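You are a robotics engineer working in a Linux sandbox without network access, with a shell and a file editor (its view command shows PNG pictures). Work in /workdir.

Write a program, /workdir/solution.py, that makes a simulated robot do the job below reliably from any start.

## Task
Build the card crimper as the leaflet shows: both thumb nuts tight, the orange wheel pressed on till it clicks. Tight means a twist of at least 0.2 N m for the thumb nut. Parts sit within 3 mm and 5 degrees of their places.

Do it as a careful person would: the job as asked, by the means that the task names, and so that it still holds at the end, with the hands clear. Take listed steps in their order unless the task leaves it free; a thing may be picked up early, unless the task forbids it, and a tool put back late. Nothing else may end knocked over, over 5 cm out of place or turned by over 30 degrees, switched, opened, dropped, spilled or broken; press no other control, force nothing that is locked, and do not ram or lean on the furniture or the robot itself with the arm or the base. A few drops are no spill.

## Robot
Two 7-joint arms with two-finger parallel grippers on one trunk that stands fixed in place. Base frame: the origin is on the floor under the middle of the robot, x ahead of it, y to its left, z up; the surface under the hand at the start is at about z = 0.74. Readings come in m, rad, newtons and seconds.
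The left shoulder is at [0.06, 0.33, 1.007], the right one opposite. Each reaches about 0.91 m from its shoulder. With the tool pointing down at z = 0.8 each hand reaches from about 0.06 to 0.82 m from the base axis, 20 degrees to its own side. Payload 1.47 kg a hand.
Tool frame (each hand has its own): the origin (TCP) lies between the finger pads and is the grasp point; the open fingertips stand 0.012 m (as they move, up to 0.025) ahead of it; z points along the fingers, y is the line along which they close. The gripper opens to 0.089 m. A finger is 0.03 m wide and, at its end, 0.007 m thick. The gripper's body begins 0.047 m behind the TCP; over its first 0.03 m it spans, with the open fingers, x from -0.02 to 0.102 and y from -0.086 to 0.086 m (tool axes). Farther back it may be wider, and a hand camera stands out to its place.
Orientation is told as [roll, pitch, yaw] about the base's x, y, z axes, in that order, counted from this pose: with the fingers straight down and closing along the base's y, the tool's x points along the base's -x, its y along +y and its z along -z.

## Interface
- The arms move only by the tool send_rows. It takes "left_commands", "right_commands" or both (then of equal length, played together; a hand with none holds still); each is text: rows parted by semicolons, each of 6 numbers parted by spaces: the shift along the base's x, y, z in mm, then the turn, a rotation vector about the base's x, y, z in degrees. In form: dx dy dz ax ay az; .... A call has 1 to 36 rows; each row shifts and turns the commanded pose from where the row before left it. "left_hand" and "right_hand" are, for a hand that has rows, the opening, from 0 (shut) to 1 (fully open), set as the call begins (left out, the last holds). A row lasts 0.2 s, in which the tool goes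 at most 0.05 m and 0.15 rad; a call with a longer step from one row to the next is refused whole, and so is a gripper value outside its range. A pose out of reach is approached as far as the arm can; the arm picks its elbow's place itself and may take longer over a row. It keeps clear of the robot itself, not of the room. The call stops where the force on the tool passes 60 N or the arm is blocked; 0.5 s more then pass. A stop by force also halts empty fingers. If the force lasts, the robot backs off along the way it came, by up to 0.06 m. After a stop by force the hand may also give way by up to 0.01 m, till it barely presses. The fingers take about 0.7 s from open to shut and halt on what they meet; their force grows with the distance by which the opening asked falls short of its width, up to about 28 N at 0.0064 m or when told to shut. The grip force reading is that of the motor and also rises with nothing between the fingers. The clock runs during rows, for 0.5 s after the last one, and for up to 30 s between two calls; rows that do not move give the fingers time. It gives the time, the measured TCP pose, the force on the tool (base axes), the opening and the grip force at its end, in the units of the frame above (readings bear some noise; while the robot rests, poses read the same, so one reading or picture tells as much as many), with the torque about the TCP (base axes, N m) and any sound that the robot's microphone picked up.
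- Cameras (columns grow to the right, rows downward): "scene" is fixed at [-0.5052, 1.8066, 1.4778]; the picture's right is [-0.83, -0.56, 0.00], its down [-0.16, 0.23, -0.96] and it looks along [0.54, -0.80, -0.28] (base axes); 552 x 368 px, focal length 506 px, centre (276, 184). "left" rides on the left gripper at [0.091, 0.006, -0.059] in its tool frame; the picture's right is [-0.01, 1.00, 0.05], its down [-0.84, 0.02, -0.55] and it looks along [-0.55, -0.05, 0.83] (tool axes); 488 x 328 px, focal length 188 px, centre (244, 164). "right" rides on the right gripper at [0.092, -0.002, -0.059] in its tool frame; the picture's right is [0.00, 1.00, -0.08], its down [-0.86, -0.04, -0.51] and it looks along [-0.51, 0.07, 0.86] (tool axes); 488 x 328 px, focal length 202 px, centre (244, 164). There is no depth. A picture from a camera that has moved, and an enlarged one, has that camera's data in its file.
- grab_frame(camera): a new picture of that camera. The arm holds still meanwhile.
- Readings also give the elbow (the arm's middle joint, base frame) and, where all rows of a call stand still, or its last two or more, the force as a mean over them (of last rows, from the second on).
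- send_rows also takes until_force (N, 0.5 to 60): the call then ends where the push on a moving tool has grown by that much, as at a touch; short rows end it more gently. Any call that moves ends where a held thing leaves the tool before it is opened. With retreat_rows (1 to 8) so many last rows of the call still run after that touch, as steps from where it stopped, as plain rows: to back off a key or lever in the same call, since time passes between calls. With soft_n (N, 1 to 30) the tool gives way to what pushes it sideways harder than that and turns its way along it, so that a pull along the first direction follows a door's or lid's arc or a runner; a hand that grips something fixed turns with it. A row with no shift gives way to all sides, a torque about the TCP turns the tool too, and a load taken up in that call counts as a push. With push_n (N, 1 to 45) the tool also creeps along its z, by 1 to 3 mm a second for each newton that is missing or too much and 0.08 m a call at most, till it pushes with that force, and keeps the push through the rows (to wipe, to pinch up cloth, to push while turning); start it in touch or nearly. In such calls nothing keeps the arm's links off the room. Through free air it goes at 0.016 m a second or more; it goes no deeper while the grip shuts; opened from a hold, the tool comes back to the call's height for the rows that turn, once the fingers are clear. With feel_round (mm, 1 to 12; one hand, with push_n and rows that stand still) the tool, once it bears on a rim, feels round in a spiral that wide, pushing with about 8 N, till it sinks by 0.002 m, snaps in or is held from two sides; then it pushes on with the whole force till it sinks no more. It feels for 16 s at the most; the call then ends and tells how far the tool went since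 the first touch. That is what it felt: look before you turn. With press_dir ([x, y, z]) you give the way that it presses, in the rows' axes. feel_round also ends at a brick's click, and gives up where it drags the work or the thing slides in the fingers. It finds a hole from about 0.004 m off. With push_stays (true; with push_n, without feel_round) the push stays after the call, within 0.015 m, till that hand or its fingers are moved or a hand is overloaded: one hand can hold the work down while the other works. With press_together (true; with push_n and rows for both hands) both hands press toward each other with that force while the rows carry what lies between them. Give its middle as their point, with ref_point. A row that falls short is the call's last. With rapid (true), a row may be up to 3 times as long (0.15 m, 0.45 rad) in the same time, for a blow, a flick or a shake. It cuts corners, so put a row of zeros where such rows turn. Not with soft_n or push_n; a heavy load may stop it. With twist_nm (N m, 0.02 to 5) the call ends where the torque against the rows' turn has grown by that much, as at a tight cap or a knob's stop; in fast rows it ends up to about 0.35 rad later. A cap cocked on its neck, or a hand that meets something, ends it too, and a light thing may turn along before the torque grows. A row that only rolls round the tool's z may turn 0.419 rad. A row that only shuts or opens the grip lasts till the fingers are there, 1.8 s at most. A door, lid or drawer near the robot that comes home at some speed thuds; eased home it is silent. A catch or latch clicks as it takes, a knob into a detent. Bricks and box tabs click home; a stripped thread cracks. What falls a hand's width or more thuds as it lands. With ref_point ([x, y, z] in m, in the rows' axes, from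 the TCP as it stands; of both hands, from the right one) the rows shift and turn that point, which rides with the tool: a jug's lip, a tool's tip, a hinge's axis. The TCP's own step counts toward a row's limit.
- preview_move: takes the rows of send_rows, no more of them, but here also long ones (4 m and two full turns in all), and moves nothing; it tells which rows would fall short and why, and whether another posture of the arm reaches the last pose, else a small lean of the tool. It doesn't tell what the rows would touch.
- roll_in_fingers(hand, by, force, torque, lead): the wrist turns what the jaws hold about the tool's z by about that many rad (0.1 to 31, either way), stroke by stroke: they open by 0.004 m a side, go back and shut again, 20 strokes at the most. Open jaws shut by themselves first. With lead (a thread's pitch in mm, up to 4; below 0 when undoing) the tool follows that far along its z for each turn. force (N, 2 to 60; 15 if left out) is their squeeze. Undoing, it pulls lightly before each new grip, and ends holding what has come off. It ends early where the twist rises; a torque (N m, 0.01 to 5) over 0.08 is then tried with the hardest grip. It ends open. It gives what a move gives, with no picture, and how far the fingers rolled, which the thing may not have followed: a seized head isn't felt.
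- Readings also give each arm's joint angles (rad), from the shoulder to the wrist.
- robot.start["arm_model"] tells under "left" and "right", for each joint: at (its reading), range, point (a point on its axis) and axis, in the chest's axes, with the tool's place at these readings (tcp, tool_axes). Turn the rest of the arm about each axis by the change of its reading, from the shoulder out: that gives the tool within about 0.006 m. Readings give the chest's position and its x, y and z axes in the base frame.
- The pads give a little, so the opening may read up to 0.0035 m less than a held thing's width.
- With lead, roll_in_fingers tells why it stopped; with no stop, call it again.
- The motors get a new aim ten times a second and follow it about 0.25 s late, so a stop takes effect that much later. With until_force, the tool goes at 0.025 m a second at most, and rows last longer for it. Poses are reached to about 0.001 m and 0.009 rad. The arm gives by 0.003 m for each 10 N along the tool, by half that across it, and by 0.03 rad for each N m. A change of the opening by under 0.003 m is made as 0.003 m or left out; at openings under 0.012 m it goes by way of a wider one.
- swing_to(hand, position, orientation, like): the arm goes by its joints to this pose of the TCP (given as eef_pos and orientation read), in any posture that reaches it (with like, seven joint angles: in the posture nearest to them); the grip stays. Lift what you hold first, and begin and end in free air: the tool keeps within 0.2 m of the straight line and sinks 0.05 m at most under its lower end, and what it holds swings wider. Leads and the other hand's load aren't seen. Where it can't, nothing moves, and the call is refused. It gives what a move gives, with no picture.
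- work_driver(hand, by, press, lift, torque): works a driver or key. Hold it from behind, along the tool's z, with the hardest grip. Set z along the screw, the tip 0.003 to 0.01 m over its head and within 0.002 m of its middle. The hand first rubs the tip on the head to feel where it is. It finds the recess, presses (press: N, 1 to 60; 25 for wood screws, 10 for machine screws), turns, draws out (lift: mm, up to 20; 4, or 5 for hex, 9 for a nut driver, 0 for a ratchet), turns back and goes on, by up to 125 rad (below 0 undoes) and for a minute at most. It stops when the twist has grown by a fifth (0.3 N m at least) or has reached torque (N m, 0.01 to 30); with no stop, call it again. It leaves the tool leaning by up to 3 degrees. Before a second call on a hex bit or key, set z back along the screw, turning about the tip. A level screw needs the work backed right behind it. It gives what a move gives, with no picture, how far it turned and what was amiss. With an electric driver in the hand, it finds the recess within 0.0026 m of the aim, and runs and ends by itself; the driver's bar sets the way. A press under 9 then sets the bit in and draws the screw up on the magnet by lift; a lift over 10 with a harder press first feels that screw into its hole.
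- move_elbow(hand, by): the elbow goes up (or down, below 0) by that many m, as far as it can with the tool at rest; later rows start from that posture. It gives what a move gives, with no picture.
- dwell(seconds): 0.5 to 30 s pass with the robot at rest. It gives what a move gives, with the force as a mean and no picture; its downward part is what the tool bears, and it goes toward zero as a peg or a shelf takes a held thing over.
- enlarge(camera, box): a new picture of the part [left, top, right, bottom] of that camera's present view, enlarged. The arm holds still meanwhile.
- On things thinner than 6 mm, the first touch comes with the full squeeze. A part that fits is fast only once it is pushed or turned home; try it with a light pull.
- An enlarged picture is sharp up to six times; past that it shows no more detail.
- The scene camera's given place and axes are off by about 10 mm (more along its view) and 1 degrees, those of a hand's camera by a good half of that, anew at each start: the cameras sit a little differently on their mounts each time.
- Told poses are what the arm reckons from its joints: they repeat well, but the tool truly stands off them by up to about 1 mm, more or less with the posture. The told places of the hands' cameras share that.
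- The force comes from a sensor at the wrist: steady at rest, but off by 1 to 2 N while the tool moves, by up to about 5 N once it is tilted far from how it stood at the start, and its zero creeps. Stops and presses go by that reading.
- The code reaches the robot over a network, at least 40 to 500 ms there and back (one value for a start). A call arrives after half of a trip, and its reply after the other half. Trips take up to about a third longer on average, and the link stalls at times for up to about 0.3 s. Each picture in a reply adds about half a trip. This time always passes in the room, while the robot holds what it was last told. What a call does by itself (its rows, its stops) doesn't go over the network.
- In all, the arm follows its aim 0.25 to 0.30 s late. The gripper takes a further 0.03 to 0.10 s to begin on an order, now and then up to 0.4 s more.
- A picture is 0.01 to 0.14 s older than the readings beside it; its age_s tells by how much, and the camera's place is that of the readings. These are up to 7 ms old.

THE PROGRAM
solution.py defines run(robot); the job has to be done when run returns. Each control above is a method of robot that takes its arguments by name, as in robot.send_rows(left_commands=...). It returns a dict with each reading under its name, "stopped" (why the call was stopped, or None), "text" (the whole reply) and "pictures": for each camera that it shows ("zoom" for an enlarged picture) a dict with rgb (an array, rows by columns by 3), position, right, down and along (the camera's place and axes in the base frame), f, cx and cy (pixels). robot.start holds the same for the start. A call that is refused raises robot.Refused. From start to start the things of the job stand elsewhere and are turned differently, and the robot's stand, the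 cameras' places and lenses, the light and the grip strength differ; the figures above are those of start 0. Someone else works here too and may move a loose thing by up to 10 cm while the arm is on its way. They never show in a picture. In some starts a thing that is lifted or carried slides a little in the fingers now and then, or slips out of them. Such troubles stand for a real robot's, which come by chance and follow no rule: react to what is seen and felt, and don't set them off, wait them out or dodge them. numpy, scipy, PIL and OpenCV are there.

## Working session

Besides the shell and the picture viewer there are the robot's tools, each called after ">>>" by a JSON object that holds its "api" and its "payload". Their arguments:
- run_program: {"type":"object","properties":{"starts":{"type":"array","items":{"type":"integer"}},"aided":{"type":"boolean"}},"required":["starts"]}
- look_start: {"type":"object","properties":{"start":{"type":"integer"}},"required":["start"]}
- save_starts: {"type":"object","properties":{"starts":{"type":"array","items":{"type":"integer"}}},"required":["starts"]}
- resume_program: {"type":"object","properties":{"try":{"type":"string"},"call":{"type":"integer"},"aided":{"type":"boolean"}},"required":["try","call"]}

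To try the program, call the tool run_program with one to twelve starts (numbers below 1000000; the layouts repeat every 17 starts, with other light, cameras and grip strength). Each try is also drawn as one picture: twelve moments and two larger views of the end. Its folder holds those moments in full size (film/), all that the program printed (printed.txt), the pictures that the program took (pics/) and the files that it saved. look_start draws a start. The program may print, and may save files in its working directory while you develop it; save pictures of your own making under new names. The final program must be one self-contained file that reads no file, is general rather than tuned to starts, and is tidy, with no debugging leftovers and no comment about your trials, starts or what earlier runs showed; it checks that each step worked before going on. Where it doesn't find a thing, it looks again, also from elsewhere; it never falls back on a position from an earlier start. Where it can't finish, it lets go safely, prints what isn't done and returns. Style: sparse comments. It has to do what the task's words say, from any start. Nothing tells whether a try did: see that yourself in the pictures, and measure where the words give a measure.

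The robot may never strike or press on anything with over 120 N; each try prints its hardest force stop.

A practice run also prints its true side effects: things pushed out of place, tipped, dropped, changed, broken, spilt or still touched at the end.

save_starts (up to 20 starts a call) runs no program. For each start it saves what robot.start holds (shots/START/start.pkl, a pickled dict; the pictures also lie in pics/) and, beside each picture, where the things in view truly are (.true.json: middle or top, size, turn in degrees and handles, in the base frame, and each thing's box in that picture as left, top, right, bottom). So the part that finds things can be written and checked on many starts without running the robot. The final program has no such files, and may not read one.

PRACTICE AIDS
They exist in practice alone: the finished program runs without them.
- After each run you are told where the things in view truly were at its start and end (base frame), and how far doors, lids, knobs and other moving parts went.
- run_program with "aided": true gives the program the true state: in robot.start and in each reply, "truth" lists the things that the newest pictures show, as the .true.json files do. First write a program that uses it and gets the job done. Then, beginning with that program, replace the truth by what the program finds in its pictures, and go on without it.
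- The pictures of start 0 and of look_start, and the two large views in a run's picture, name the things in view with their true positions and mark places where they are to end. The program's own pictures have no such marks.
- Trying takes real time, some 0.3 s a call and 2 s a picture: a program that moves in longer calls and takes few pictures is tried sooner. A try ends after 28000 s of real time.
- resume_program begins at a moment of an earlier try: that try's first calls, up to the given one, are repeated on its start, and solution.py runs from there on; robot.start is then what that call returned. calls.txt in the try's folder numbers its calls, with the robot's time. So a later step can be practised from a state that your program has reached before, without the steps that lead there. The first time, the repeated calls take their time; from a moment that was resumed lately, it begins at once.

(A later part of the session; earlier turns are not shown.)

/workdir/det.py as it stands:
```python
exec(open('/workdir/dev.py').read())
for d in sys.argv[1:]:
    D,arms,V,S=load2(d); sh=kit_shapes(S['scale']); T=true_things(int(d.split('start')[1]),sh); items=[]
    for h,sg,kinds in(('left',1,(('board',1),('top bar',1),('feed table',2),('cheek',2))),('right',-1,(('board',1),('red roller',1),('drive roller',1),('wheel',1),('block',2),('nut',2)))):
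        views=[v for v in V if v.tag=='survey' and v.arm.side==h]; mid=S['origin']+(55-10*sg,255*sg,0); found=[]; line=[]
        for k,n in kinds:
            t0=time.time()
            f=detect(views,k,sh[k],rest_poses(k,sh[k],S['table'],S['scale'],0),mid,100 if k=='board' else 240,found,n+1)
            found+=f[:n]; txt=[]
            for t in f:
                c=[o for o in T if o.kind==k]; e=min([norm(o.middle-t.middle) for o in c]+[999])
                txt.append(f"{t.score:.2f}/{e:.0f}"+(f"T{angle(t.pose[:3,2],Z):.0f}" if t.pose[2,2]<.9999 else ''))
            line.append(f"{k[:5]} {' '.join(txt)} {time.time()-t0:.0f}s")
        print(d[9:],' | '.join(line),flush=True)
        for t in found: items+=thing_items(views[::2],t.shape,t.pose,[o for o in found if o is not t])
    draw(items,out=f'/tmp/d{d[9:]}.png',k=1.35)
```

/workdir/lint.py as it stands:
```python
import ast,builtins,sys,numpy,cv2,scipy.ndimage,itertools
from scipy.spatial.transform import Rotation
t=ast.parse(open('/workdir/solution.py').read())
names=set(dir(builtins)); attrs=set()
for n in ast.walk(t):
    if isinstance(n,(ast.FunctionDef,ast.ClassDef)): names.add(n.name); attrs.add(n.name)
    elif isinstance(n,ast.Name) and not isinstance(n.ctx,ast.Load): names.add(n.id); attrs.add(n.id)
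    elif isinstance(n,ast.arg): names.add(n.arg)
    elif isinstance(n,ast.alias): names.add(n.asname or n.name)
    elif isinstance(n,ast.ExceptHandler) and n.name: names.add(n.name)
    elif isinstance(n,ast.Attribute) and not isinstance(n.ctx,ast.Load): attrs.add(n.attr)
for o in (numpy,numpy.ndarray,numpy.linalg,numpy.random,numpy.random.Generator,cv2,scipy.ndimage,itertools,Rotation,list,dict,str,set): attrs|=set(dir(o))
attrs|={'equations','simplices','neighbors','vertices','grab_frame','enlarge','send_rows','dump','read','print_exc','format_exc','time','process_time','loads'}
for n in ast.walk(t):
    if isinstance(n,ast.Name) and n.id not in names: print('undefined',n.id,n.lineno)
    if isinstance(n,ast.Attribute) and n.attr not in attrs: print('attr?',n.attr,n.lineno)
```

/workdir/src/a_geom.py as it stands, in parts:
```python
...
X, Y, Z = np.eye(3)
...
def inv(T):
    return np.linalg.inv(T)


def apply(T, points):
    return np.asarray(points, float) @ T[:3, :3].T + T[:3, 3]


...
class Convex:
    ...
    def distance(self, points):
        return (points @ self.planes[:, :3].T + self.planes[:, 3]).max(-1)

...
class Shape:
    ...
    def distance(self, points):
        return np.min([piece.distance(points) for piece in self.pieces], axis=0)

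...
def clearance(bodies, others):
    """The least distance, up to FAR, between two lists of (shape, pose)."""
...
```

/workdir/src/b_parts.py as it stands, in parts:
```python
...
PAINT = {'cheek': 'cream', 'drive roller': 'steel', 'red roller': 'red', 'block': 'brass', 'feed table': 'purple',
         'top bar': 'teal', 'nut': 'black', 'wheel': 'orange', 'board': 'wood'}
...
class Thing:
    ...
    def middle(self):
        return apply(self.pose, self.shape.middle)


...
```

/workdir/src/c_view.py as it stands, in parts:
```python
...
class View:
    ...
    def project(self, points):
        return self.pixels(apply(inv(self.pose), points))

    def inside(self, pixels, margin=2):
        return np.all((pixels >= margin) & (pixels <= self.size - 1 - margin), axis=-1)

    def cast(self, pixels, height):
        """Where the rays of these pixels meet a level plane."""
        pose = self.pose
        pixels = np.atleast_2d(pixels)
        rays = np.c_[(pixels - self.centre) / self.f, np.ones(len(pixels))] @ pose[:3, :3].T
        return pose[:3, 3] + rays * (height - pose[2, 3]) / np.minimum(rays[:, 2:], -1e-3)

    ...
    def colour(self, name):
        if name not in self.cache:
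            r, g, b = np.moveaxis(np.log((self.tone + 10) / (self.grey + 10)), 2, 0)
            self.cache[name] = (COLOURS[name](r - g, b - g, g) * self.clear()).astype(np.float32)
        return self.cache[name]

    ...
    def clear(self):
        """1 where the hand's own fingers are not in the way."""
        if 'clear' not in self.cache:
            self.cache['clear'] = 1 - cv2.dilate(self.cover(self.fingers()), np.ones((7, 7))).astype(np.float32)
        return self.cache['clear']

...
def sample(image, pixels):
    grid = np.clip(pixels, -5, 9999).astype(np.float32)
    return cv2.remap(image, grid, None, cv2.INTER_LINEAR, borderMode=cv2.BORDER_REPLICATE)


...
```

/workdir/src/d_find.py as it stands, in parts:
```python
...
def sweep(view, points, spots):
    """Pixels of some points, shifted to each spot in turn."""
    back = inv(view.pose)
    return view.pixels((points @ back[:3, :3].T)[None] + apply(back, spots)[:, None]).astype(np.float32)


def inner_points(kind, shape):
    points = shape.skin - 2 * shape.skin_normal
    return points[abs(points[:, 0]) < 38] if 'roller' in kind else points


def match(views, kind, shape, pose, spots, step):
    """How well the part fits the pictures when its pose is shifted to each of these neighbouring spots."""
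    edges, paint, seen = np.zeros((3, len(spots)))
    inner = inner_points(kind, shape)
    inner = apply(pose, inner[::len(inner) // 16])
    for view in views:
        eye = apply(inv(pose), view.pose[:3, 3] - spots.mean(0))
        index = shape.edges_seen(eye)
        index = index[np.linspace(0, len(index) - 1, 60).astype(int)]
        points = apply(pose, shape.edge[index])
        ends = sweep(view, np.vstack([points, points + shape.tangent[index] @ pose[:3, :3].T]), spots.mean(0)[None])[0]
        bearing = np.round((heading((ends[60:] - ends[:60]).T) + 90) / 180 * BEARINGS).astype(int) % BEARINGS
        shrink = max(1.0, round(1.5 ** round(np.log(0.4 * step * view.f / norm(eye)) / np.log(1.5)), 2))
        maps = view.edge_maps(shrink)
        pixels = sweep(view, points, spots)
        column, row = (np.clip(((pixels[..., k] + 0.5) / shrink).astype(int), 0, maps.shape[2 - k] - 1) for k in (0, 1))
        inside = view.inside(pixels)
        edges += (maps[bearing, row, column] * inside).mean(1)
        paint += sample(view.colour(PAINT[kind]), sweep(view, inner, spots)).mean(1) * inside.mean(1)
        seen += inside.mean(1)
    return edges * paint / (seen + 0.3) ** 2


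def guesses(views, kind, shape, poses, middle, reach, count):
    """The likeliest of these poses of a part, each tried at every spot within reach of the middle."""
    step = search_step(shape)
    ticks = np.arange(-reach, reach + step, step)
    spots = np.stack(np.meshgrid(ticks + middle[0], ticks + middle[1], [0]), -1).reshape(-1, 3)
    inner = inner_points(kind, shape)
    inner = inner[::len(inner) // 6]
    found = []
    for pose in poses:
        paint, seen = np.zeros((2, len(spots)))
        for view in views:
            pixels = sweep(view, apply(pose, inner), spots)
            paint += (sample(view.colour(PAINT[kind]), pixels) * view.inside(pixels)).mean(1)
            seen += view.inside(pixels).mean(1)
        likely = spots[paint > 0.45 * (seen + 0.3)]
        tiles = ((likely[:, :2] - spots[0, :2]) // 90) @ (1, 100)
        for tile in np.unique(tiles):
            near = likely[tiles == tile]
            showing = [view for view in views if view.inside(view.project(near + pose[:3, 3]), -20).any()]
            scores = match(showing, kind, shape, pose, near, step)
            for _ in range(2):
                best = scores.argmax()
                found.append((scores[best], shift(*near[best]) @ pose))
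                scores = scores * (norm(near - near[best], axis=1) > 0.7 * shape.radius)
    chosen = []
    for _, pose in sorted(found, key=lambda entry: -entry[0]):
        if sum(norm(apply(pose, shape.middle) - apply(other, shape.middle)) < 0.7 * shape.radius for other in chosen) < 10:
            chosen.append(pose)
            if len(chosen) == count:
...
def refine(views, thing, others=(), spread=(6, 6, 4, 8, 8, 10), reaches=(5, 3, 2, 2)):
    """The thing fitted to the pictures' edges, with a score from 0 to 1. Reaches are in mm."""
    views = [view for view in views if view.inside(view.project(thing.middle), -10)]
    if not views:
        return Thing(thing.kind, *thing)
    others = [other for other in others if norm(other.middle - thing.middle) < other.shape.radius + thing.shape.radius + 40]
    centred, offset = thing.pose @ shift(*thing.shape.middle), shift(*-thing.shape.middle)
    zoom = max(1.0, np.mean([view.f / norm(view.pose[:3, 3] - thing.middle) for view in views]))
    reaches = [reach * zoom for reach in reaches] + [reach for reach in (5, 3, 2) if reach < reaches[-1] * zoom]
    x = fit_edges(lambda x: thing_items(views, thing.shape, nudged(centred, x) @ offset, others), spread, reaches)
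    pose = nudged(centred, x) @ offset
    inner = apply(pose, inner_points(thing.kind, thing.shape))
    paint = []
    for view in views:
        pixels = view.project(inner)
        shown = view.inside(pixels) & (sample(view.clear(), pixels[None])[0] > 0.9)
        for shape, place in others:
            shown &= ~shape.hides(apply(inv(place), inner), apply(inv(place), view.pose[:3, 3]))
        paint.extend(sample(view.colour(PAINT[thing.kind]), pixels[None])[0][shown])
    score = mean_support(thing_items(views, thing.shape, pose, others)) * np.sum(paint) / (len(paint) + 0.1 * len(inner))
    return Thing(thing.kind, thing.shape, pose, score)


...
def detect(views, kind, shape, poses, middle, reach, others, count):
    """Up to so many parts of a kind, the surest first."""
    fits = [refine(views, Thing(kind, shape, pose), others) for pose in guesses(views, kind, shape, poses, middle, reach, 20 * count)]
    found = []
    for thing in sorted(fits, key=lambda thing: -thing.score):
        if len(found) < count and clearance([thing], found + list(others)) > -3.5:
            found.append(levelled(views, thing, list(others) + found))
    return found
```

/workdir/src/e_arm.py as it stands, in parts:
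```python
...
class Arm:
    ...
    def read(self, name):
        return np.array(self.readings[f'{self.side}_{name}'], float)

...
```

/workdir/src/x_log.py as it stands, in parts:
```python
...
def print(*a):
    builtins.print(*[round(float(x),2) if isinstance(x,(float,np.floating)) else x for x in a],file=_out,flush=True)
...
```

```bash
cd /workdir && python3 - <<'E'
p='/workdir/src/d_find.py'; s=open(p).read()
s=s.replace('''def inner_points''','''def painted(views, kind, points, spots):
    """The share of the points that show the part's colour, when they are shifted to each spot."""
    paint, seen = np.zeros((2, len(spots)))
    for view in views:
        pixels = sweep(view, points, spots)
        paint += view.lookup(view.colour(PAINT[kind]), pixels).mean(1)
        seen += view.lookup(view.clear(), pixels).mean(1)
    return paint / (seen + 0.3)


def inner_points''')
s=s.replace('''    edges, paint, seen = np.zeros((3, len(spots)))
    inner = inner_points(kind, shape)
    inner = apply(pose, inner[::len(inner) // 16])
''','''    edges, seen = np.zeros((2, len(spots)))
''')
s=s.replace('''        paint += sample(view.colour(PAINT[kind]), sweep(view, inner, spots)).mean(1) * inside.mean(1)
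''','')
s=s.replace("return edges * paint / (seen + 0.3) ** 2","return edges / (seen + 0.3)")
s=s.replace("def match(views, kind, shape,","def match(views, shape,").replace("How well the part fits the pictures when","How well a shape fits the pictures' edges when")
a=s.index("    inner = inner[::len(inner) // 6]"); b=s.index("            for _ in range(2):")
s=s[:a]+'''    inner = inner[::len(inner) // 16]
    heights = np.unique(np.round([apply(pose, inner)[:, 2].mean() / 5 for pose in poses])) * 5
    coloured = np.any([painted(views, kind, height * Z[None], spots) > 0.45 for height in heights], axis=0)
    slack = max(shape.distance(shape.middle), 0) + 5
    spots = spots[ndimage.maximum_filter(coloured.reshape(len(ticks), -1), 1 + 2 * int(slack / step + 1)).ravel()]
    tiles = ((spots[:, :2] - middle[:2] + reach) // 90) @ (1, 100)
    found = []
    for pose in poses:
        paint = painted(views, kind, apply(pose, inner), spots)
        likely = paint > max(0.4, 0.7 * paint.max(initial=0))
        for tile in np.unique(tiles[likely]):
            near = spots[likely & (tiles == tile)]
            showing = [view for view in views if view.inside(view.project(near + pose[:3, 3]), -20).any()]
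            scores = match(showing, shape, pose, near, step) * paint[likely & (tiles == tile)]
'''+s[b:]
s=s.replace('''        if len(found) < count and clearance([thing], found + list(others)) > -3.5:
''','''        inner = apply(thing.pose, inner_points(kind, shape))
        overlap = sum(np.mean(other.distance(apply(inv(pose), inner)) < 0) for other, pose in found + list(others))
        if len(found) < count and overlap < 0.06:
''')
s=s.replace("shown = view.inside(pixels) & (sample(view.clear(), pixels[None])[0] > 0.9)","shown = view.lookup(view.clear(), pixels) > 0")
s=s.replace("paint.extend(sample(view.colour(PAINT[thing.kind]), pixels[None])[0][shown])","paint.extend(view.lookup(view.colour(PAINT[thing.kind]), pixels[shown]))")
open(p,'w').write(s)
p='/workdir/src/c_view.py'; s=open(p).read()
s=s.replace('''    def cast(self''','''    def lookup(self, image, pixels):
        column, row = (np.clip(pixels[..., k] + 0.5, 0, self.size[k] - 1).astype(int) for k in (0, 1))
        return image[row, column] * self.inside(pixels, 0)

    def cast(self''')
s=s.replace("        return np.all((pixels >= margin) & (pixels <= self.size - 1 - margin), axis=-1)","""        x, y = pixels[..., 0], pixels[..., 1]
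        return (np.minimum(x, y) >= margin) & (x <= self.size[0] - 1 - margin) & (y <= self.size[1] - 1 - margin)""")
open(p,'w').write(s)
p='/workdir/det.py'; s=open(p).read()
s=s.replace("        print(d[9:],","        err=np.median([min([t.middle-o.middle for o in T],key=norm) for t in found],0)\n        print(d[9:],err.round(1),")
open(p,'w').write(s)
E
export OMP_NUM_THREADS=1 OPENBLAS_NUM_THREADS=1; python3 det.py 017_start{0,1,3,5,7} > /tmp/o1 & python3 det.py 017_start{9,10,12,14,16} 016_start8 >/tmp/o2; wait; cat /tmp/o1 /tmp/o2
```

```text
0 [-2.   0.4 -3.8] board 0.56/4 1s | top b 0.80/4 0.79/197T18 2s | feed  0.70/6T3 0.56/46T90 0.09/34 8s | cheek 0.82/4 0.82/4 0.32/217T5 8s
0 [-1.1 -0.1 -5.7] board 0.57/5 1s | red r 0.83/7 1s | drive 0.71/7 0.46/223 24s | wheel 0.78/5 1s | block 0.78/6 0.75/4T180 0.56/145T90 7s | nut 0.72/6 0.68/7 0.25/109T180 3s
1 [-0.8 -0.7 -2.2] board 0.46/3 1s | top b 0.74/2 0.71/207 2s | feed  0.70/4 0.69/3 0.09/43T8 9s | cheek 0.78/2 0.78/2 0.28/192 9s
1 [-0.4 -0.4 -3.2] board 0.63/3 2s | red r 0.80/3 2s | drive 0.69/4 0.53/251 28s | wheel 0.84/3 1s | block 0.68/3 0.62/4T3 0.46/87 8s | nut 0.87/5 0.83/3 0.31/19T10 3s
3 [ 0.  -0.7 -3. ] board 0.31/51 2s | top b 0.77/3 0.69/271 3s | feed  0.69/3T3 0.65/3T8 0.11/214T7 12s | cheek 0.73/3 0.74/3 0.36/231T3 10s
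3 [-0.7 -0.4 -3.8] board 0.64/4 2s | red r 0.79/3 1s | drive 0.66/4 0.39/210 30s | wheel 0.79/4 1s | block 0.75/4 0.69/4 0.47/179T90 7s | nut 0.84/4 0.80/4 0.31/165T172 3s
5 [-1.6 -0.7  0.6] board 0.41/3 1s | top b 0.70/2 0.60/266T18 3s | feed  0.60/2 0.57/2 0.14/36T95 9s | cheek 0.77/2 0.74/2 0.42/152T3 8s
5 [-2.3 -1.2 -2.5] board 0.43/3 2s | red r 0.67/3 2s | drive 0.49/4 0.43/284T1 30s | wheel 0.69/3 1s | block 0.57/302T90 0.55/313T91 0.46/2 8s | nut 0.78/3 0.74/3 0.42/17T180 3s
7 [ 0.8  0.2 -4.6] board 0.24/22 2s | top b 0.71/9 0.58/265 3s | feed  0.61/8T11 0.56/4 0.06/37 8s | cheek 0.67/5 0.65/4 0.46/215T4 8s
7 [-0.  -0.6 -6.3] board 0.65/6 0.07/114 1s | red r 0.73/5 2s | drive 0.65/7 0.41/273T6 30s | wheel 0.72/7 1s | block 0.70/6 0.58/7T90 0.50/191 8s | nut 0.74/7 0.71/6 0.45/11T180 3s
9 [-0.8 -0.4 -2.1] board 0.53/3 1s | top b 0.77/3 0.76/244T7 2s | feed  0.71/2T4 0.71/3T8 0.11/207T180 9s | cheek 0.81/2 0.80/1 0.39/269T3 9s
9 [-0.4 -0.5 -3.8] board 0.73/541 0.08/540 1s | red r 0.80/3 1s | drive 0.69/3 0.41/268 25s | wheel 0.73/4 1s | block 0.76/4 0.69/4 0.54/191T180 9s | nut 0.84/4 0.82/4 0.31/59 3s
10 [ 2.5  0.1 -8.3] board 0.43/999 0.09/999 1s | top b 0.82/9 0.59/264T4 2s | feed  0.71/11T21 0.70/8T3 0.10/39T96 8s | cheek 0.78/9 0.70/9 0.45/180T1 7s
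10 [-0.6 -1.  -6.5] board 0.75/999 1s | red r 0.80/7 1s | drive 0.73/7 0.41/240 31s | wheel 0.76/7 1s | block 0.82/6 0.77/6 0.54/162T172 9s | nut 0.90/7 0.83/7 0.33/19T15 3s
12 [-1.3 -1.9 -1.5] board 0.41/2 2s | top b 0.77/2 0.54/247 3s | feed  0.68/3T3 0.67/3 11s | cheek 0.82/2 0.81/3 0.38/179T7 8s
12 [-1.1  0.1 -3.5] board 0.68/4 2s | red r 0.79/3 2s | drive 0.58/16 0.36/166 29s | wheel 0.69/4 1s | block 0.70/6 0.63/4 0.49/222T90 9s | nut 0.85/4 0.82/4 0.31/262 3s
14 [ 0.4  0.1 -4.3] board 0.56/4 0.04/122 2s | top b 0.83/4 0.68/296 2s | feed  0.72/4T3 0.65/4 0.12/130 10s | cheek 0.78/5 0.75/5 0.37/205T1 8s
14 [-0.1 -0.  -4.7] board 0.64/4 2s | red r 0.79/4 2s | drive 0.57/15 0.37/209 32s | wheel 0.74/4 1s | block 0.73/7T90 0.69/6 0.55/302T90 10s | nut 0.87/5 0.76/5 0.33/124 3s
16 [ 1.   1.8 -4.5] board 0.42/5 0.02/109 2s | top b 0.71/5 0.49/236 3s | feed  0.68/5 0.63/5T9 0.15/36T7 9s | cheek 0.80/5 0.78/4 0.58/248T2 8s
16 [ 0.2  0.  -4.8] board 0.57/514 2s | red r 0.65/3 2s | drive 0.65/6 0.55/245 30s | wheel 0.62/5 1s | block 0.72/6 0.70/4T180 0.60/262T180 8s | nut 0.81/5 0.72/4 0.38/15 3s
8 [-1.  -0.1 -2.9] board 0.49/2 1s | top b 0.70/3 0.54/299T7 1s | feed  0.71/5 0.69/4 6s | cheek 0.81/3 0.77/2 0.60/279T4 6s
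8 [-0.2 -0.3 -3.4] board 0.66/3 1s | red r 0.79/3 1s | drive 0.68/5 0.48/134T3 21s | wheel 0.78/3 1s | block 0.73/5T85 0.58/86T90 0.54/3T180 8s | nut 0.84/4 0.81/4 0.30/167T180 3s
```

```bash
cd /workdir && ls && wc -l src/*.py && cat build.sh && cat src/a_geom.py
```

```text
__pycache__
an1.py
build.sh
col1.py
det.py
dev.py
fit1.py
fit2.py
fit3.py
fit4.py
lint.py
mont.py
pics
runs
scales.json
shots
show.py
solution.py
src
start0
t1.py
t2.py
t3.py
tab.py
tablez.json
  191 src/a_geom.py
   99 src/b_parts.py
  194 src/c_view.py
  210 src/d_find.py
  161 src/e_arm.py
   54 src/f_grasp.py
  192 src/g_bench.py
   21 src/x_log.py
 1122 total
#!/bin/sh
cd /workdir; cat src/[a-w]_*.py src/x_log.py ${1:-t2.py} > solution.py; python3 lint.py
"""Builds the card crimper. Lengths are in mm, angles in degrees, poses are 4x4 matrices."""
import itertools

import cv2
import numpy as np
from scipy import ndimage
from scipy.spatial import ConvexHull
from scipy.spatial.transform import Rotation

norm = np.linalg.norm
X, Y, Z = np.eye(3)
FAR = 12.0


class Failed(Exception):
    """A step did not work."""


# ---------------------------------------------------------------- poses

def shift(x=0.0, y=0.0, z=0.0):
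    T = np.eye(4)
    T[:3, 3] = x, y, z
    return T


def turn(vector):
    T = np.eye(4)
    T[:3, :3] = cv2.Rodrigues(np.radians(np.asarray(vector, float)))[0]
    return T


def rotvec(T):
    return Rotation.from_matrix(T[:3, :3]).as_rotvec(degrees=True)


def inv(T):
    return np.linalg.inv(T)


def apply(T, points):
    return np.asarray(points, float) @ T[:3, :3].T + T[:3, 3]


def unit(v):
    return v / np.maximum(norm(v, axis=-1, keepdims=True), 1e-12)


def frame(origin, z, y):
    """Pose with exactly this z axis and nearly this y axis."""
    T = shift(*origin)
    z = unit(np.asarray(z, float))
    x = unit(np.cross(y, z))
    T[:3, :3] = np.c_[x, np.cross(z, x), z]
    return T


def nudged(T, step):
    """T shifted by step[:3] and turned about its own origin by step[3:6], in the outer axes."""
    out = turn(step[3:6]) @ T
    out[:3, 3] = T[:3, 3] + step[:3]
    return out


def between(A, B):
    return np.r_[B[:3, 3] - A[:3, 3], rotvec(B @ inv(A))]


def heading(v):
    return np.degrees(np.arctan2(v[1], v[0]))


def angle(a, b):
    return np.degrees(np.arccos(np.clip(unit(a) @ unit(b), -1, 1)))


def wrap(a):
    return (a + 180) % 360 - 180


# ---------------------------------------------------------------- shapes

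class Convex:
    """Convex hull of some points, with its planes and creases."""

    def __init__(self, points):
        self.points = np.asarray(points, float)
        hull = ConvexHull(self.points)
        normals = hull.equations[:, :3]
        self.planes = hull.equations[np.unique(hull.equations.round(5) + 0.0, axis=0, return_index=True)[1]]
        self.facets = self.points[hull.simplices], normals
        creases = {}
        for i, k in itertools.product(range(len(normals)), range(3)):
            j = hull.neighbors[i, k]
            if normals[i] @ normals[j] < 0.9999:
                creases[tuple(sorted(np.delete(hull.simplices[i], k)))] = normals[i], normals[j]
        self.creases = [(self.points[a], self.points[b], *creases[a, b]) for a, b in sorted(creases)]

    def distance(self, points):
        return (points @ self.planes[:, :3].T + self.planes[:, 3]).max(-1)

    def hides(self, points, eye, margin):
        start = points @ self.planes[:, :3].T + self.planes[:, 3] - margin
        slope = self.planes[:, :3] @ eye + self.planes[:, 3] - margin - start
        t = -start / np.where(np.abs(slope) < 1e-9, 1e-9, slope)
        first = np.where(slope < -1e-9, t, 0).max(1).clip(0, None)
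        return first < np.where(slope >= -1e-9, t, 1).min(1).clip(None, 1)


def box(x, y, z):
    spans = [s if np.ndim(s) else (-s, s) for s in (x, y, z)]
    return np.array(list(itertools.product(*spans)), float)


def lathe(profile, x=0.0, y=0.0, sides=24, along_x=False):
    """Points of a turned body; the profile lists (radius, height)."""
    a = np.arange(sides) * 2 * np.pi / sides
    points = np.vstack([np.c_[x + r * np.cos(a), y + r * np.sin(a), np.full(sides, h)] for r, h in profile])
    return points[:, [2, 0, 1]] if along_x else points


class Shape:
    """A union of convex pieces, with points along its edges and over its skin."""

    def __init__(self, pieces, holes=(), scale=1.0, step=2.0):
        self.pieces = [Convex(p * scale) for p in pieces]
        rows = []
        for index, piece in enumerate(self.pieces):
            for a, b, n1, n2 in piece.creases:
                count = max(1, int(norm(b - a) / scale / step + 0.437))
                rows += [np.r_[a + (b - a) * (k + 0.5) / count, unit(b - a), n1, n2, index] for k in range(count)]
        rows = np.array(rows)
        p, n1, n2 = rows[:, :3], rows[:, 6:9], rows[:, 9:12]
        seam = self.distance(p + 0.05 * (n1 + n2)) < 0
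        for a, b in ((n1, n2), (n2, n1)):
            onward = unit(b - a * (a * b).sum(1, keepdims=True))
            seam |= self.distance(p + 0.2 * onward - 0.01 * a) < 0
        rows = list(rows[~seam])
        for x, y, z, radius, up in holes:
            for a in np.arange(16) * np.pi / 8:
                c, s = np.cos(a), np.sin(a)
                rows.append(np.r_[scale * np.array([x + radius * c, y + radius * s, z]), -s, c, 0, up * Z, up * Z, -1])
        rows = np.array(rows)
        self.edge, self.tangent, self.n1, self.n2 = (rows[:, k:k + 3] for k in (0, 3, 6, 9))
        self.owner = rows[:, 12].astype(int)
        self.sharp = ((self.n1 * self.n2).sum(1) < 0.8) | (self.owner < 0)
        self.corners = np.vstack([piece.points for piece in self.pieces])
        self.low, self.high = self.corners.min(0), self.corners.max(0)
        self.middle = (self.low + self.high) / 2
        self.radius = norm(self.high - self.middle)
        self.skin, self.skin_normal = self.scatter(400)

    def scatter(self, count):
        triangles, normals = (np.vstack([piece.facets[k] for piece in self.pieces]) for k in (0, 1))
        area = norm(np.cross(triangles[:, 1] - triangles[:, 0], triangles[:, 2] - triangles[:, 0]), axis=1)
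        chosen = np.searchsorted(np.cumsum(area), (np.arange(count) + 0.5) / count * area.sum())
        mix = np.random.default_rng(0).dirichlet(np.ones(3), count)
        points = np.einsum('ij,ijk->ik', mix, triangles[chosen])
        outer = self.distance(points + 0.1 * normals[chosen]) > 0
        return points[outer], normals[chosen][outer]

    def distance(self, points):
        return np.min([piece.distance(points) for piece in self.pieces], axis=0)

    def nearest(self, points):
        points = points[np.all((points > self.low - FAR) & (points < self.high + FAR), axis=1)]
        return self.distance(points).min() if len(points) else FAR

    def hides(self, points, eye, margin=-0.03):
        return np.any([piece.hides(points, eye, margin) for piece in self.pieces], axis=0)

    def edges_seen(self, eye):
        f1, f2 = (((eye - self.edge) * n).sum(1) > 0 for n in (self.n1, self.n2))
        index = np.flatnonzero((f1 != f2) | (f1 & self.sharp))
        return index[~self.hides(self.edge[index], eye)]


def clearance(bodies, others):
    """The least distance, up to FAR, between two lists of (shape, pose)."""
    least = FAR
    for (a, A), (b, B) in itertools.product(bodies, others):
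        if norm(apply(A, a.middle) - apply(B, b.middle)) < a.radius + b.radius + FAR:
            T = inv(A) @ B
            least = min(least, a.nearest(apply(T, b.edge)), b.nearest(apply(inv(T), a.edge)))
    return least


def corners(bodies):
    return np.vstack([apply(pose, shape.corners) for shape, pose in bodies])
```

```bash
cd /workdir && cat src/b_parts.py src/c_view.py
```

```text
# ---------------------------------------------------------------- the kit, at its middle size
# The crimper's x runs along the rollers toward the wheel, its y toward the rods, its z up from the table.

SIDES = (-1, 1)
PINS = [(55 * a, -22, 25.5) for a in SIDES] + [(30 * a, 53.3 * b, 21.3) for a in SIDES for b in SIDES]


def axle(radius, start, end):
    return lathe([(radius, start), (radius, end)], along_x=True)


def prong(side):
    return np.vstack([box(8, (6.4 * side, 32 * side), (0, 81)), box(8, (8.4 * side, 32 * side), (1, 84))])


ROLLER = [axle(13.5, -43, 43), axle(7.9, -46.2, 46.2), axle(5.95, -66, 66)]
PIECES = {
    'base': [box(79.4, 74.4, (0.5, 9.6))]
            + [lathe([(2.85, 10), (2.85, 117), (2.05, 118)], 55 * a, 22) for a in SIDES]
            + [lathe([(2.85, 10), (2.85, top - 2.5), (1.6, top)], x, y, 16) for x, y, top in PINS],
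    'cheek': [box(8, 6.4, (0, 23.6)), prong(-1), prong(1)],
    'drive roller': ROLLER + [axle(3.95, 0, 82)],
    'red roller': ROLLER,
    'block': [box(8.45, 6, (0, 23.5))] + [box((8.45 * a, 11.25 * a), 9.9, (3.3, 23.5)) for a in SIDES],
    'feed table': [box(43.8, 15.8, (34.6, 40.3))] + [box((20 * a, 40 * a), 13.8, (0, 34.6)) for a in SIDES],
    'top bar': [box(68, 23, (0, 8))],
    'nut': [lathe([(14, 6), (14, 17)], sides=12), lathe([(8, 0), (8, 6)], sides=16)],
    'wheel': [lathe([(21, 8), (21, 22), (18, 25)], sides=16), lathe([(11, 0), (11, 8)], sides=16)],
    'board': [box(105, 120, (0, 9))],
    'cradles': [box((50 * a, 62 * a), 15, (-20, 4)) for a in SIDES],
}
PAINT = {'cheek': 'cream', 'drive roller': 'steel', 'red roller': 'red', 'block': 'brass', 'feed table': 'purple',
         'top bar': 'teal', 'nut': 'black', 'wheel': 'orange', 'board': 'wood'}
# Ways to lie, the usual ones first: the turn from upright, and the yaw after which the part looks the same.
ON_SIDE, ON_END = ((90, 0, 0), 360), ((0, 90, 0), 360)
UPRIGHT, UPSIDE_DOWN, ROUND, ROUND_FLIPPED = (((a, 0, 0), period) for period in (180, 1) for a in (0, 180))
RESTS = {
    'cheek': ([UPRIGHT], [ON_END, ON_SIDE, UPSIDE_DOWN]),
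    'drive roller': ([((0, 0, 0), 360)], []),
    'red roller': ([UPRIGHT], []),
    'block': ([UPRIGHT, ON_SIDE, ON_END, UPSIDE_DOWN], []),
    'feed table': ([UPRIGHT, ((0, 9, 0), 360), ((20, 0, 0), 360), ON_SIDE, UPSIDE_DOWN], [ON_END]),
    'top bar': ([((0, 0, 0), 360)], []),
    'nut': ([ROUND, ROUND_FLIPPED], [ON_SIDE]),
    'wheel': ([ROUND, ROUND_FLIPPED], [ON_SIDE]),
    'board': ([UPRIGHT], []),
}
PERCHES = {'drive roller': (0, 9, 17.5), 'red roller': (0, 9, 17.5), 'top bar': (0, 9, 21), 'board': (0,)}
HOLES = {
    'cheek': [(0, 22 * a, z, 3.25, up) for a in SIDES for z, up in ((84, 1), (0, -1))],
    'top bar': [(55 * a, 11, z, 3.2, up) for a in SIDES for z, up in ((8, 1), (0, -1))],
    'nut': [(0, 0, 17, 3.25, 1), (0, 0, 0, 3.25, -1)],
}


class Thing:
    def __init__(self, kind, shape, pose, score=0.0):
        self.kind, self.shape, self.pose, self.score = kind, shape, pose, score

    def __iter__(self):
        return iter((self.shape, self.pose))

    @property
    def middle(self):
        return apply(self.pose, self.shape.middle)


def kit_shapes(scale):
    return {kind: Shape(pieces, HOLES.get(kind, ()), scale, max(1.0, np.ptp(pieces[0], axis=0).max() / 50))
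            for kind, pieces in PIECES.items()}


# ---------------------------------------------------------------- the gripper

def slab(x, y, z, corner):
    return np.vstack([box(x - corner, y, z), box(x, y, (z[0] + corner, z[1] - corner))])


FINGERTIP = [slab(15.8, (2, 7), (-39, 0), 1.4), slab(14.55, (0.05, 2), (-38, -0.4), 1.7), box(5.4, (7, 14.7), (-39, -8))]
PAD = Shape(FINGERTIP, step=1.0)
FINGER = Shape(FINGERTIP + [np.vstack([box(12, (4, 19), (-50, -38)), box(12, (6, 41), (-85, -62))])], step=3.0)
PALM = Shape([np.vstack([box(20, 48, (-77, -47)), box(38, 50, (-150, -100))]), box((-57, -30), 18, (-125, -85)),
              box((80, 112), 16, (-84, -47)), np.vstack([box((90, 100), 5, (-80, -70)), box((30, 40), 5, (-135, -120))]),
              lathe([(42, -290), (42, -150)], sides=12)], step=8.0)


def tip(gap):
    """How far the fingertips stand ahead of the TCP."""
    return np.sqrt(55 ** 2 - (gap / 2 - 9) ** 2) - 31.1


def finger_poses(gap):
    return [turn(a * Z) @ shift(0, gap / 2, tip(gap)) for a in (0, 180)]


def gripper(tool, gap):
    return [(PALM, tool)] + [(FINGER, tool @ pose) for pose in finger_poses(gap)]


# ---------------------------------------------------------------- pictures

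def span(value, low, high, blur=0.04):
    return np.clip(0.5 + np.minimum(value - low, high - value) / (2 * blur), 0, 1)


# Membership from r = log(red / green), b = log(blue / green) and g = log(green), all relative to the table's grey.
COLOURS = {
    'teal': lambda r, b, g: span(r, -2, -0.18) * span(b - 0.3 * r, -0.03, 1),
    'purple': lambda r, b, g: span(r + b, 0.2, 2) * span(b, 0, 1) * span(r, 0.05, 0.45),
    'brass': lambda r, b, g: span(b + 1.3 * r, -3, -0.17) * span(r + 0.22 * b, -0.22, 0.27),
    'orange': lambda r, b, g: span(r + 0.2 * b, 0.22, 0.6) * span(b, -3, -0.3),
    'red': lambda r, b, g: span(r + 0.5 * b, 0.42, 4, 0.1),
    'black': lambda r, b, g: span(r, -0.07, 0.17) * span(b, -0.2, 0.12) * span(g, -3, 0.05, 0.25),
    'steel': lambda r, b, g: span(r - b, -0.12, 0.27) * span(r, -0.09, 0.16),
    'cream': lambda r, b, g: span(r - b, 0.1, 0.58) * span(r, 0, 0.27),
    'wood': lambda r, b, g: span(r - b, 0.27, 0.7) * span(r, 0.07, 0.3),
}
BEARINGS = 12


class View:
    """A picture of a hand's camera, with the tool's pose at that moment."""

    def __init__(self, picture, arm):
        self.arm, self.gap = arm, arm.gap
        self.tool = camera_pose(picture) @ inv(arm.told_mount)
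        self.rgb = np.asarray(picture['rgb'], np.uint8)
        self.f, self.centre = picture['f'], np.array([picture['cx'], picture['cy']]) - 0.5
        self.size = np.array(self.rgb.shape[1::-1])
        self.tone = cv2.GaussianBlur(self.rgb.astype(np.float32), (0, 0), 0.7)
        self.cache = {}
        self.grey = arm.grey = self.table_grey()

    @property
    def pose(self):
        return self.tool @ self.arm.mount

    def pixels(self, local):
        return local[..., :2] / np.maximum(local[..., 2:], 1.0) * self.f + self.centre

    def project(self, points):
        return self.pixels(apply(inv(self.pose), points))

    def inside(self, pixels, margin=2):
        x, y = pixels[..., 0], pixels[..., 1]
        return (np.minimum(x, y) >= margin) & (x <= self.size[0] - 1 - margin) & (y <= self.size[1] - 1 - margin)

    def lookup(self, image, pixels):
        column, row = (np.clip(pixels[..., k] + 0.5, 0, self.size[k] - 1).astype(int) for k in (0, 1))
        return image[row, column] * self.inside(pixels, 0)

    def cast(self, pixels, height):
        """Where the rays of these pixels meet a level plane."""
        pose = self.pose
        pixels = np.atleast_2d(pixels)
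        rays = np.c_[(pixels - self.centre) / self.f, np.ones(len(pixels))] @ pose[:3, :3].T
        return pose[:3, 3] + rays * (height - pose[2, 3]) / np.minimum(rays[:, 2:], -1e-3)

    def table_grey(self):
        """The table's colour in this picture, or in the last one that showed enough of it."""
        tones = self.tone[::3, ::3][self.clear()[::3, ::3] > 0] + 10
        hues, hue = np.log(tones / tones[:, 1:2]), np.zeros(3)
        for width in (0.2, 0.08, 0.05):
            grey = (abs(hues - hue).max(1) < width) & (abs(tones[:, 1] - 120) < 65)
            if grey.sum() < 1500:
                return self.arm.grey
            hue = np.median(hues[grey], axis=0)
        return np.median(tones[grey, 1]) * np.exp(hue) - 10

    def colour(self, name):
        if name not in self.cache:
            r, g, b = np.moveaxis(np.log((self.tone + 10) / (self.grey + 10)), 2, 0)
            self.cache[name] = (COLOURS[name](r - g, b - g, g) * self.clear()).astype(np.float32)
        return self.cache[name]

    def fingers(self):
        return [(FINGER, inv(self.arm.mount) @ pose, 1.0) for pose in finger_poses(self.gap)]

    def cover(self, screens):
        mask = np.zeros(self.rgb.shape[:2], np.uint8)
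        for shape, local, *_ in screens:
            for piece in shape.pieces:
                points = apply(local, piece.points)
                if points[:, 2].min() > 2:
                    cv2.fillConvexPoly(mask, cv2.convexHull(np.round(self.pixels(points)).astype(np.int32)), 1)
        return mask

    def clear(self):
        """1 where the hand's own fingers are not in the way."""
        if 'clear' not in self.cache:
            self.cache['clear'] = 1 - cv2.dilate(self.cover(self.fingers()), np.ones((7, 7))).astype(np.float32)
        return self.cache['clear']

    def edge_maps(self, shrink):
        """For each bearing, a shrunken and blurred map of the edges that face that way."""
        if shrink not in self.cache:
            tone = np.log(cv2.resize(self.tone, None, fx=1 / shrink, fy=1 / shrink, interpolation=cv2.INTER_AREA) + 25)
            gx, gy = (cv2.Sobel(tone, -1, *order, scale=1 / 8) for order in ((1, 0), (0, 1)))
            double = ((gx + 1j * gy) ** 2).sum(2)
            strength = np.sqrt(abs(double))
            weight = np.clip((strength - 0.012) / 0.05, 0, 1) * (strength / (cv2.dilate(strength, np.ones((3, 3))) + 1e-6)) ** 2
            cone = -0.1 * norm(np.mgrid[-2:3, -2:3], axis=0) ** 2
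            facing = [np.cos(np.angle(double) - 2 * np.pi * k / BEARINGS).clip(0) ** 2 for k in range(BEARINGS)]
            self.cache[shrink] = np.array([ndimage.grey_dilation(weight * f, structure=cone) for f in facing], np.float32)
        return self.cache[shrink]

    def steps(self, pixels, normals, reach):
        """Strength of the picture's edges across each point, at every half pixel within reach."""
        offsets = np.arange(-2 * reach - 2, 2 * reach + 3) / 2
        line = pixels[:, None] + offsets[:, None] * normals[:, None]
        side = (normals[:, ::-1] * [1, -1])[:, None]
        tones = sum(sample(self.tone, line + k * side) for k in (-1.5, 0, 1.5)) / 3
        return offsets[1:-1], norm(tones[:, 2:] - tones[:, :-2], axis=2) / (tones.mean((1, 2))[:, None] + 25)

    def nearest_edges(self, pixels, normals, reach):
        offsets, strength = self.steps(pixels, normals, int(np.ceil(reach)))
        before, here, after = strength[:, :-2], strength[:, 1:-1], strength[:, 2:]
        peak = here * ((here >= before) & (here > after))
        best = (np.sqrt(peak) * np.exp(-(offsets[1:-1] / reach) ** 2)).argmax(1)
        rows = np.arange(len(best))
        a, b, c = before[rows, best], here[rows, best], after[rows, best]
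        fine = np.clip(0.25 * (c - a) / np.maximum(2 * b - a - c, 1e-6), -0.25, 0.25)
        return offsets[1:-1][best] + fine, np.clip((peak[rows, best] - 0.015) / 0.05, 0, 1)


def camera_pose(picture):
    T = shift(*np.array(picture['position']) * 1000)
    T[:3, :3] = Rotation.from_matrix(np.c_[picture['right'], picture['down'], picture['along']]).as_matrix()
    return T


def sample(image, pixels):
    grid = np.clip(pixels, -5, 9999).astype(np.float32)
    return cv2.remap(image, grid, None, cv2.INTER_LINEAR, borderMode=cv2.BORDER_REPLICATE)


def outline(view, shape, local, screens):
    """Visible edge points of a shape; its pose and those of the screens are in the camera's frame."""
    index = shape.edges_seen(inv(local)[:3, 3])
    points = apply(local, shape.edge[index])
    pixels = view.pixels(points)
    along = view.pixels(points + 0.1 * shape.tangent[index] @ local[:3, :3].T) - pixels
    keep = view.inside(pixels, 3) & (points[:, 2] > 15) & (norm(along, axis=1) * points[:, 2] > 0.02 * view.f)
    for other, pose, margin in screens:
        back = inv(pose)
        keep[keep] = ~other.hides(apply(back, points[keep]), back[:3, 3], margin)
    return index[keep], pixels[keep], unit(along[keep])[:, ::-1] * [1, -1]


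def support(view, shape, local, screens):
    """For each visible edge point of the shape: its index, and how well an edge of the picture bears it out."""
    index, pixels, normals = outline(view, shape, local, screens)
    if not len(index):
        return index, np.zeros(0)
    miss, weight = view.nearest_edges(pixels, normals, 2)
    slack = max(0.9, 0.35 * view.f / norm(apply(local, shape.middle)))
    return index, weight * np.exp(-0.5 * (miss / slack) ** 2)


def mean_support(items):
    scores = np.concatenate([support(*item)[1] for item in items])
    return scores.sum() / max(len(scores), 25)


def fit_edges(scene, spread, reaches, start=None):
    """Finds the x for which scene(x), a list of (view, shape, local pose, screens), lies on the pictures' edges."""
    spread = np.asarray(spread, float)
    x = np.zeros(len(spread)) if start is None else np.array(start, float)
    free = np.flatnonzero(spread > 0)
    for reach in reaches:
        items = scene(x)
        varied = [scene(x + 1e-3 * np.eye(len(x))[k]) for k in free]
        slopes, misses, weights = [], [], []
        for i, (view, shape, local, screens) in enumerate(items):
            index, pixels, normals = outline(view, shape, local, screens)
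            if len(index):
                miss, weight = view.nearest_edges(pixels, normals, reach)
                moved = [view.pixels(apply(v[i][2], v[i][1].edge[index])) for v in varied]
                slopes.append(((np.array(moved) - pixels) * normals).sum(2).T / 1e-3)
                misses.append(miss)
                weights.append(weight)
        if not slopes:
            break
        J, miss, weight = np.vstack(slopes), np.concatenate(misses), np.concatenate(weights)
        prior = (1.0 + 0.5 * reach) ** 2 / spread[free] ** 2
        step = np.zeros(len(free))
        for width in np.array([0.8, 0.5, 0.35, 0.25]) * max(reach, 2.0):
            w = weight / (1 + ((miss - J @ step) / width) ** 2) ** 2
            step = np.linalg.solve(J.T @ (J * w[:, None]) + np.diag(prior), J.T @ (w * miss) - prior * x[free])
        x[free] += step
    return x
```

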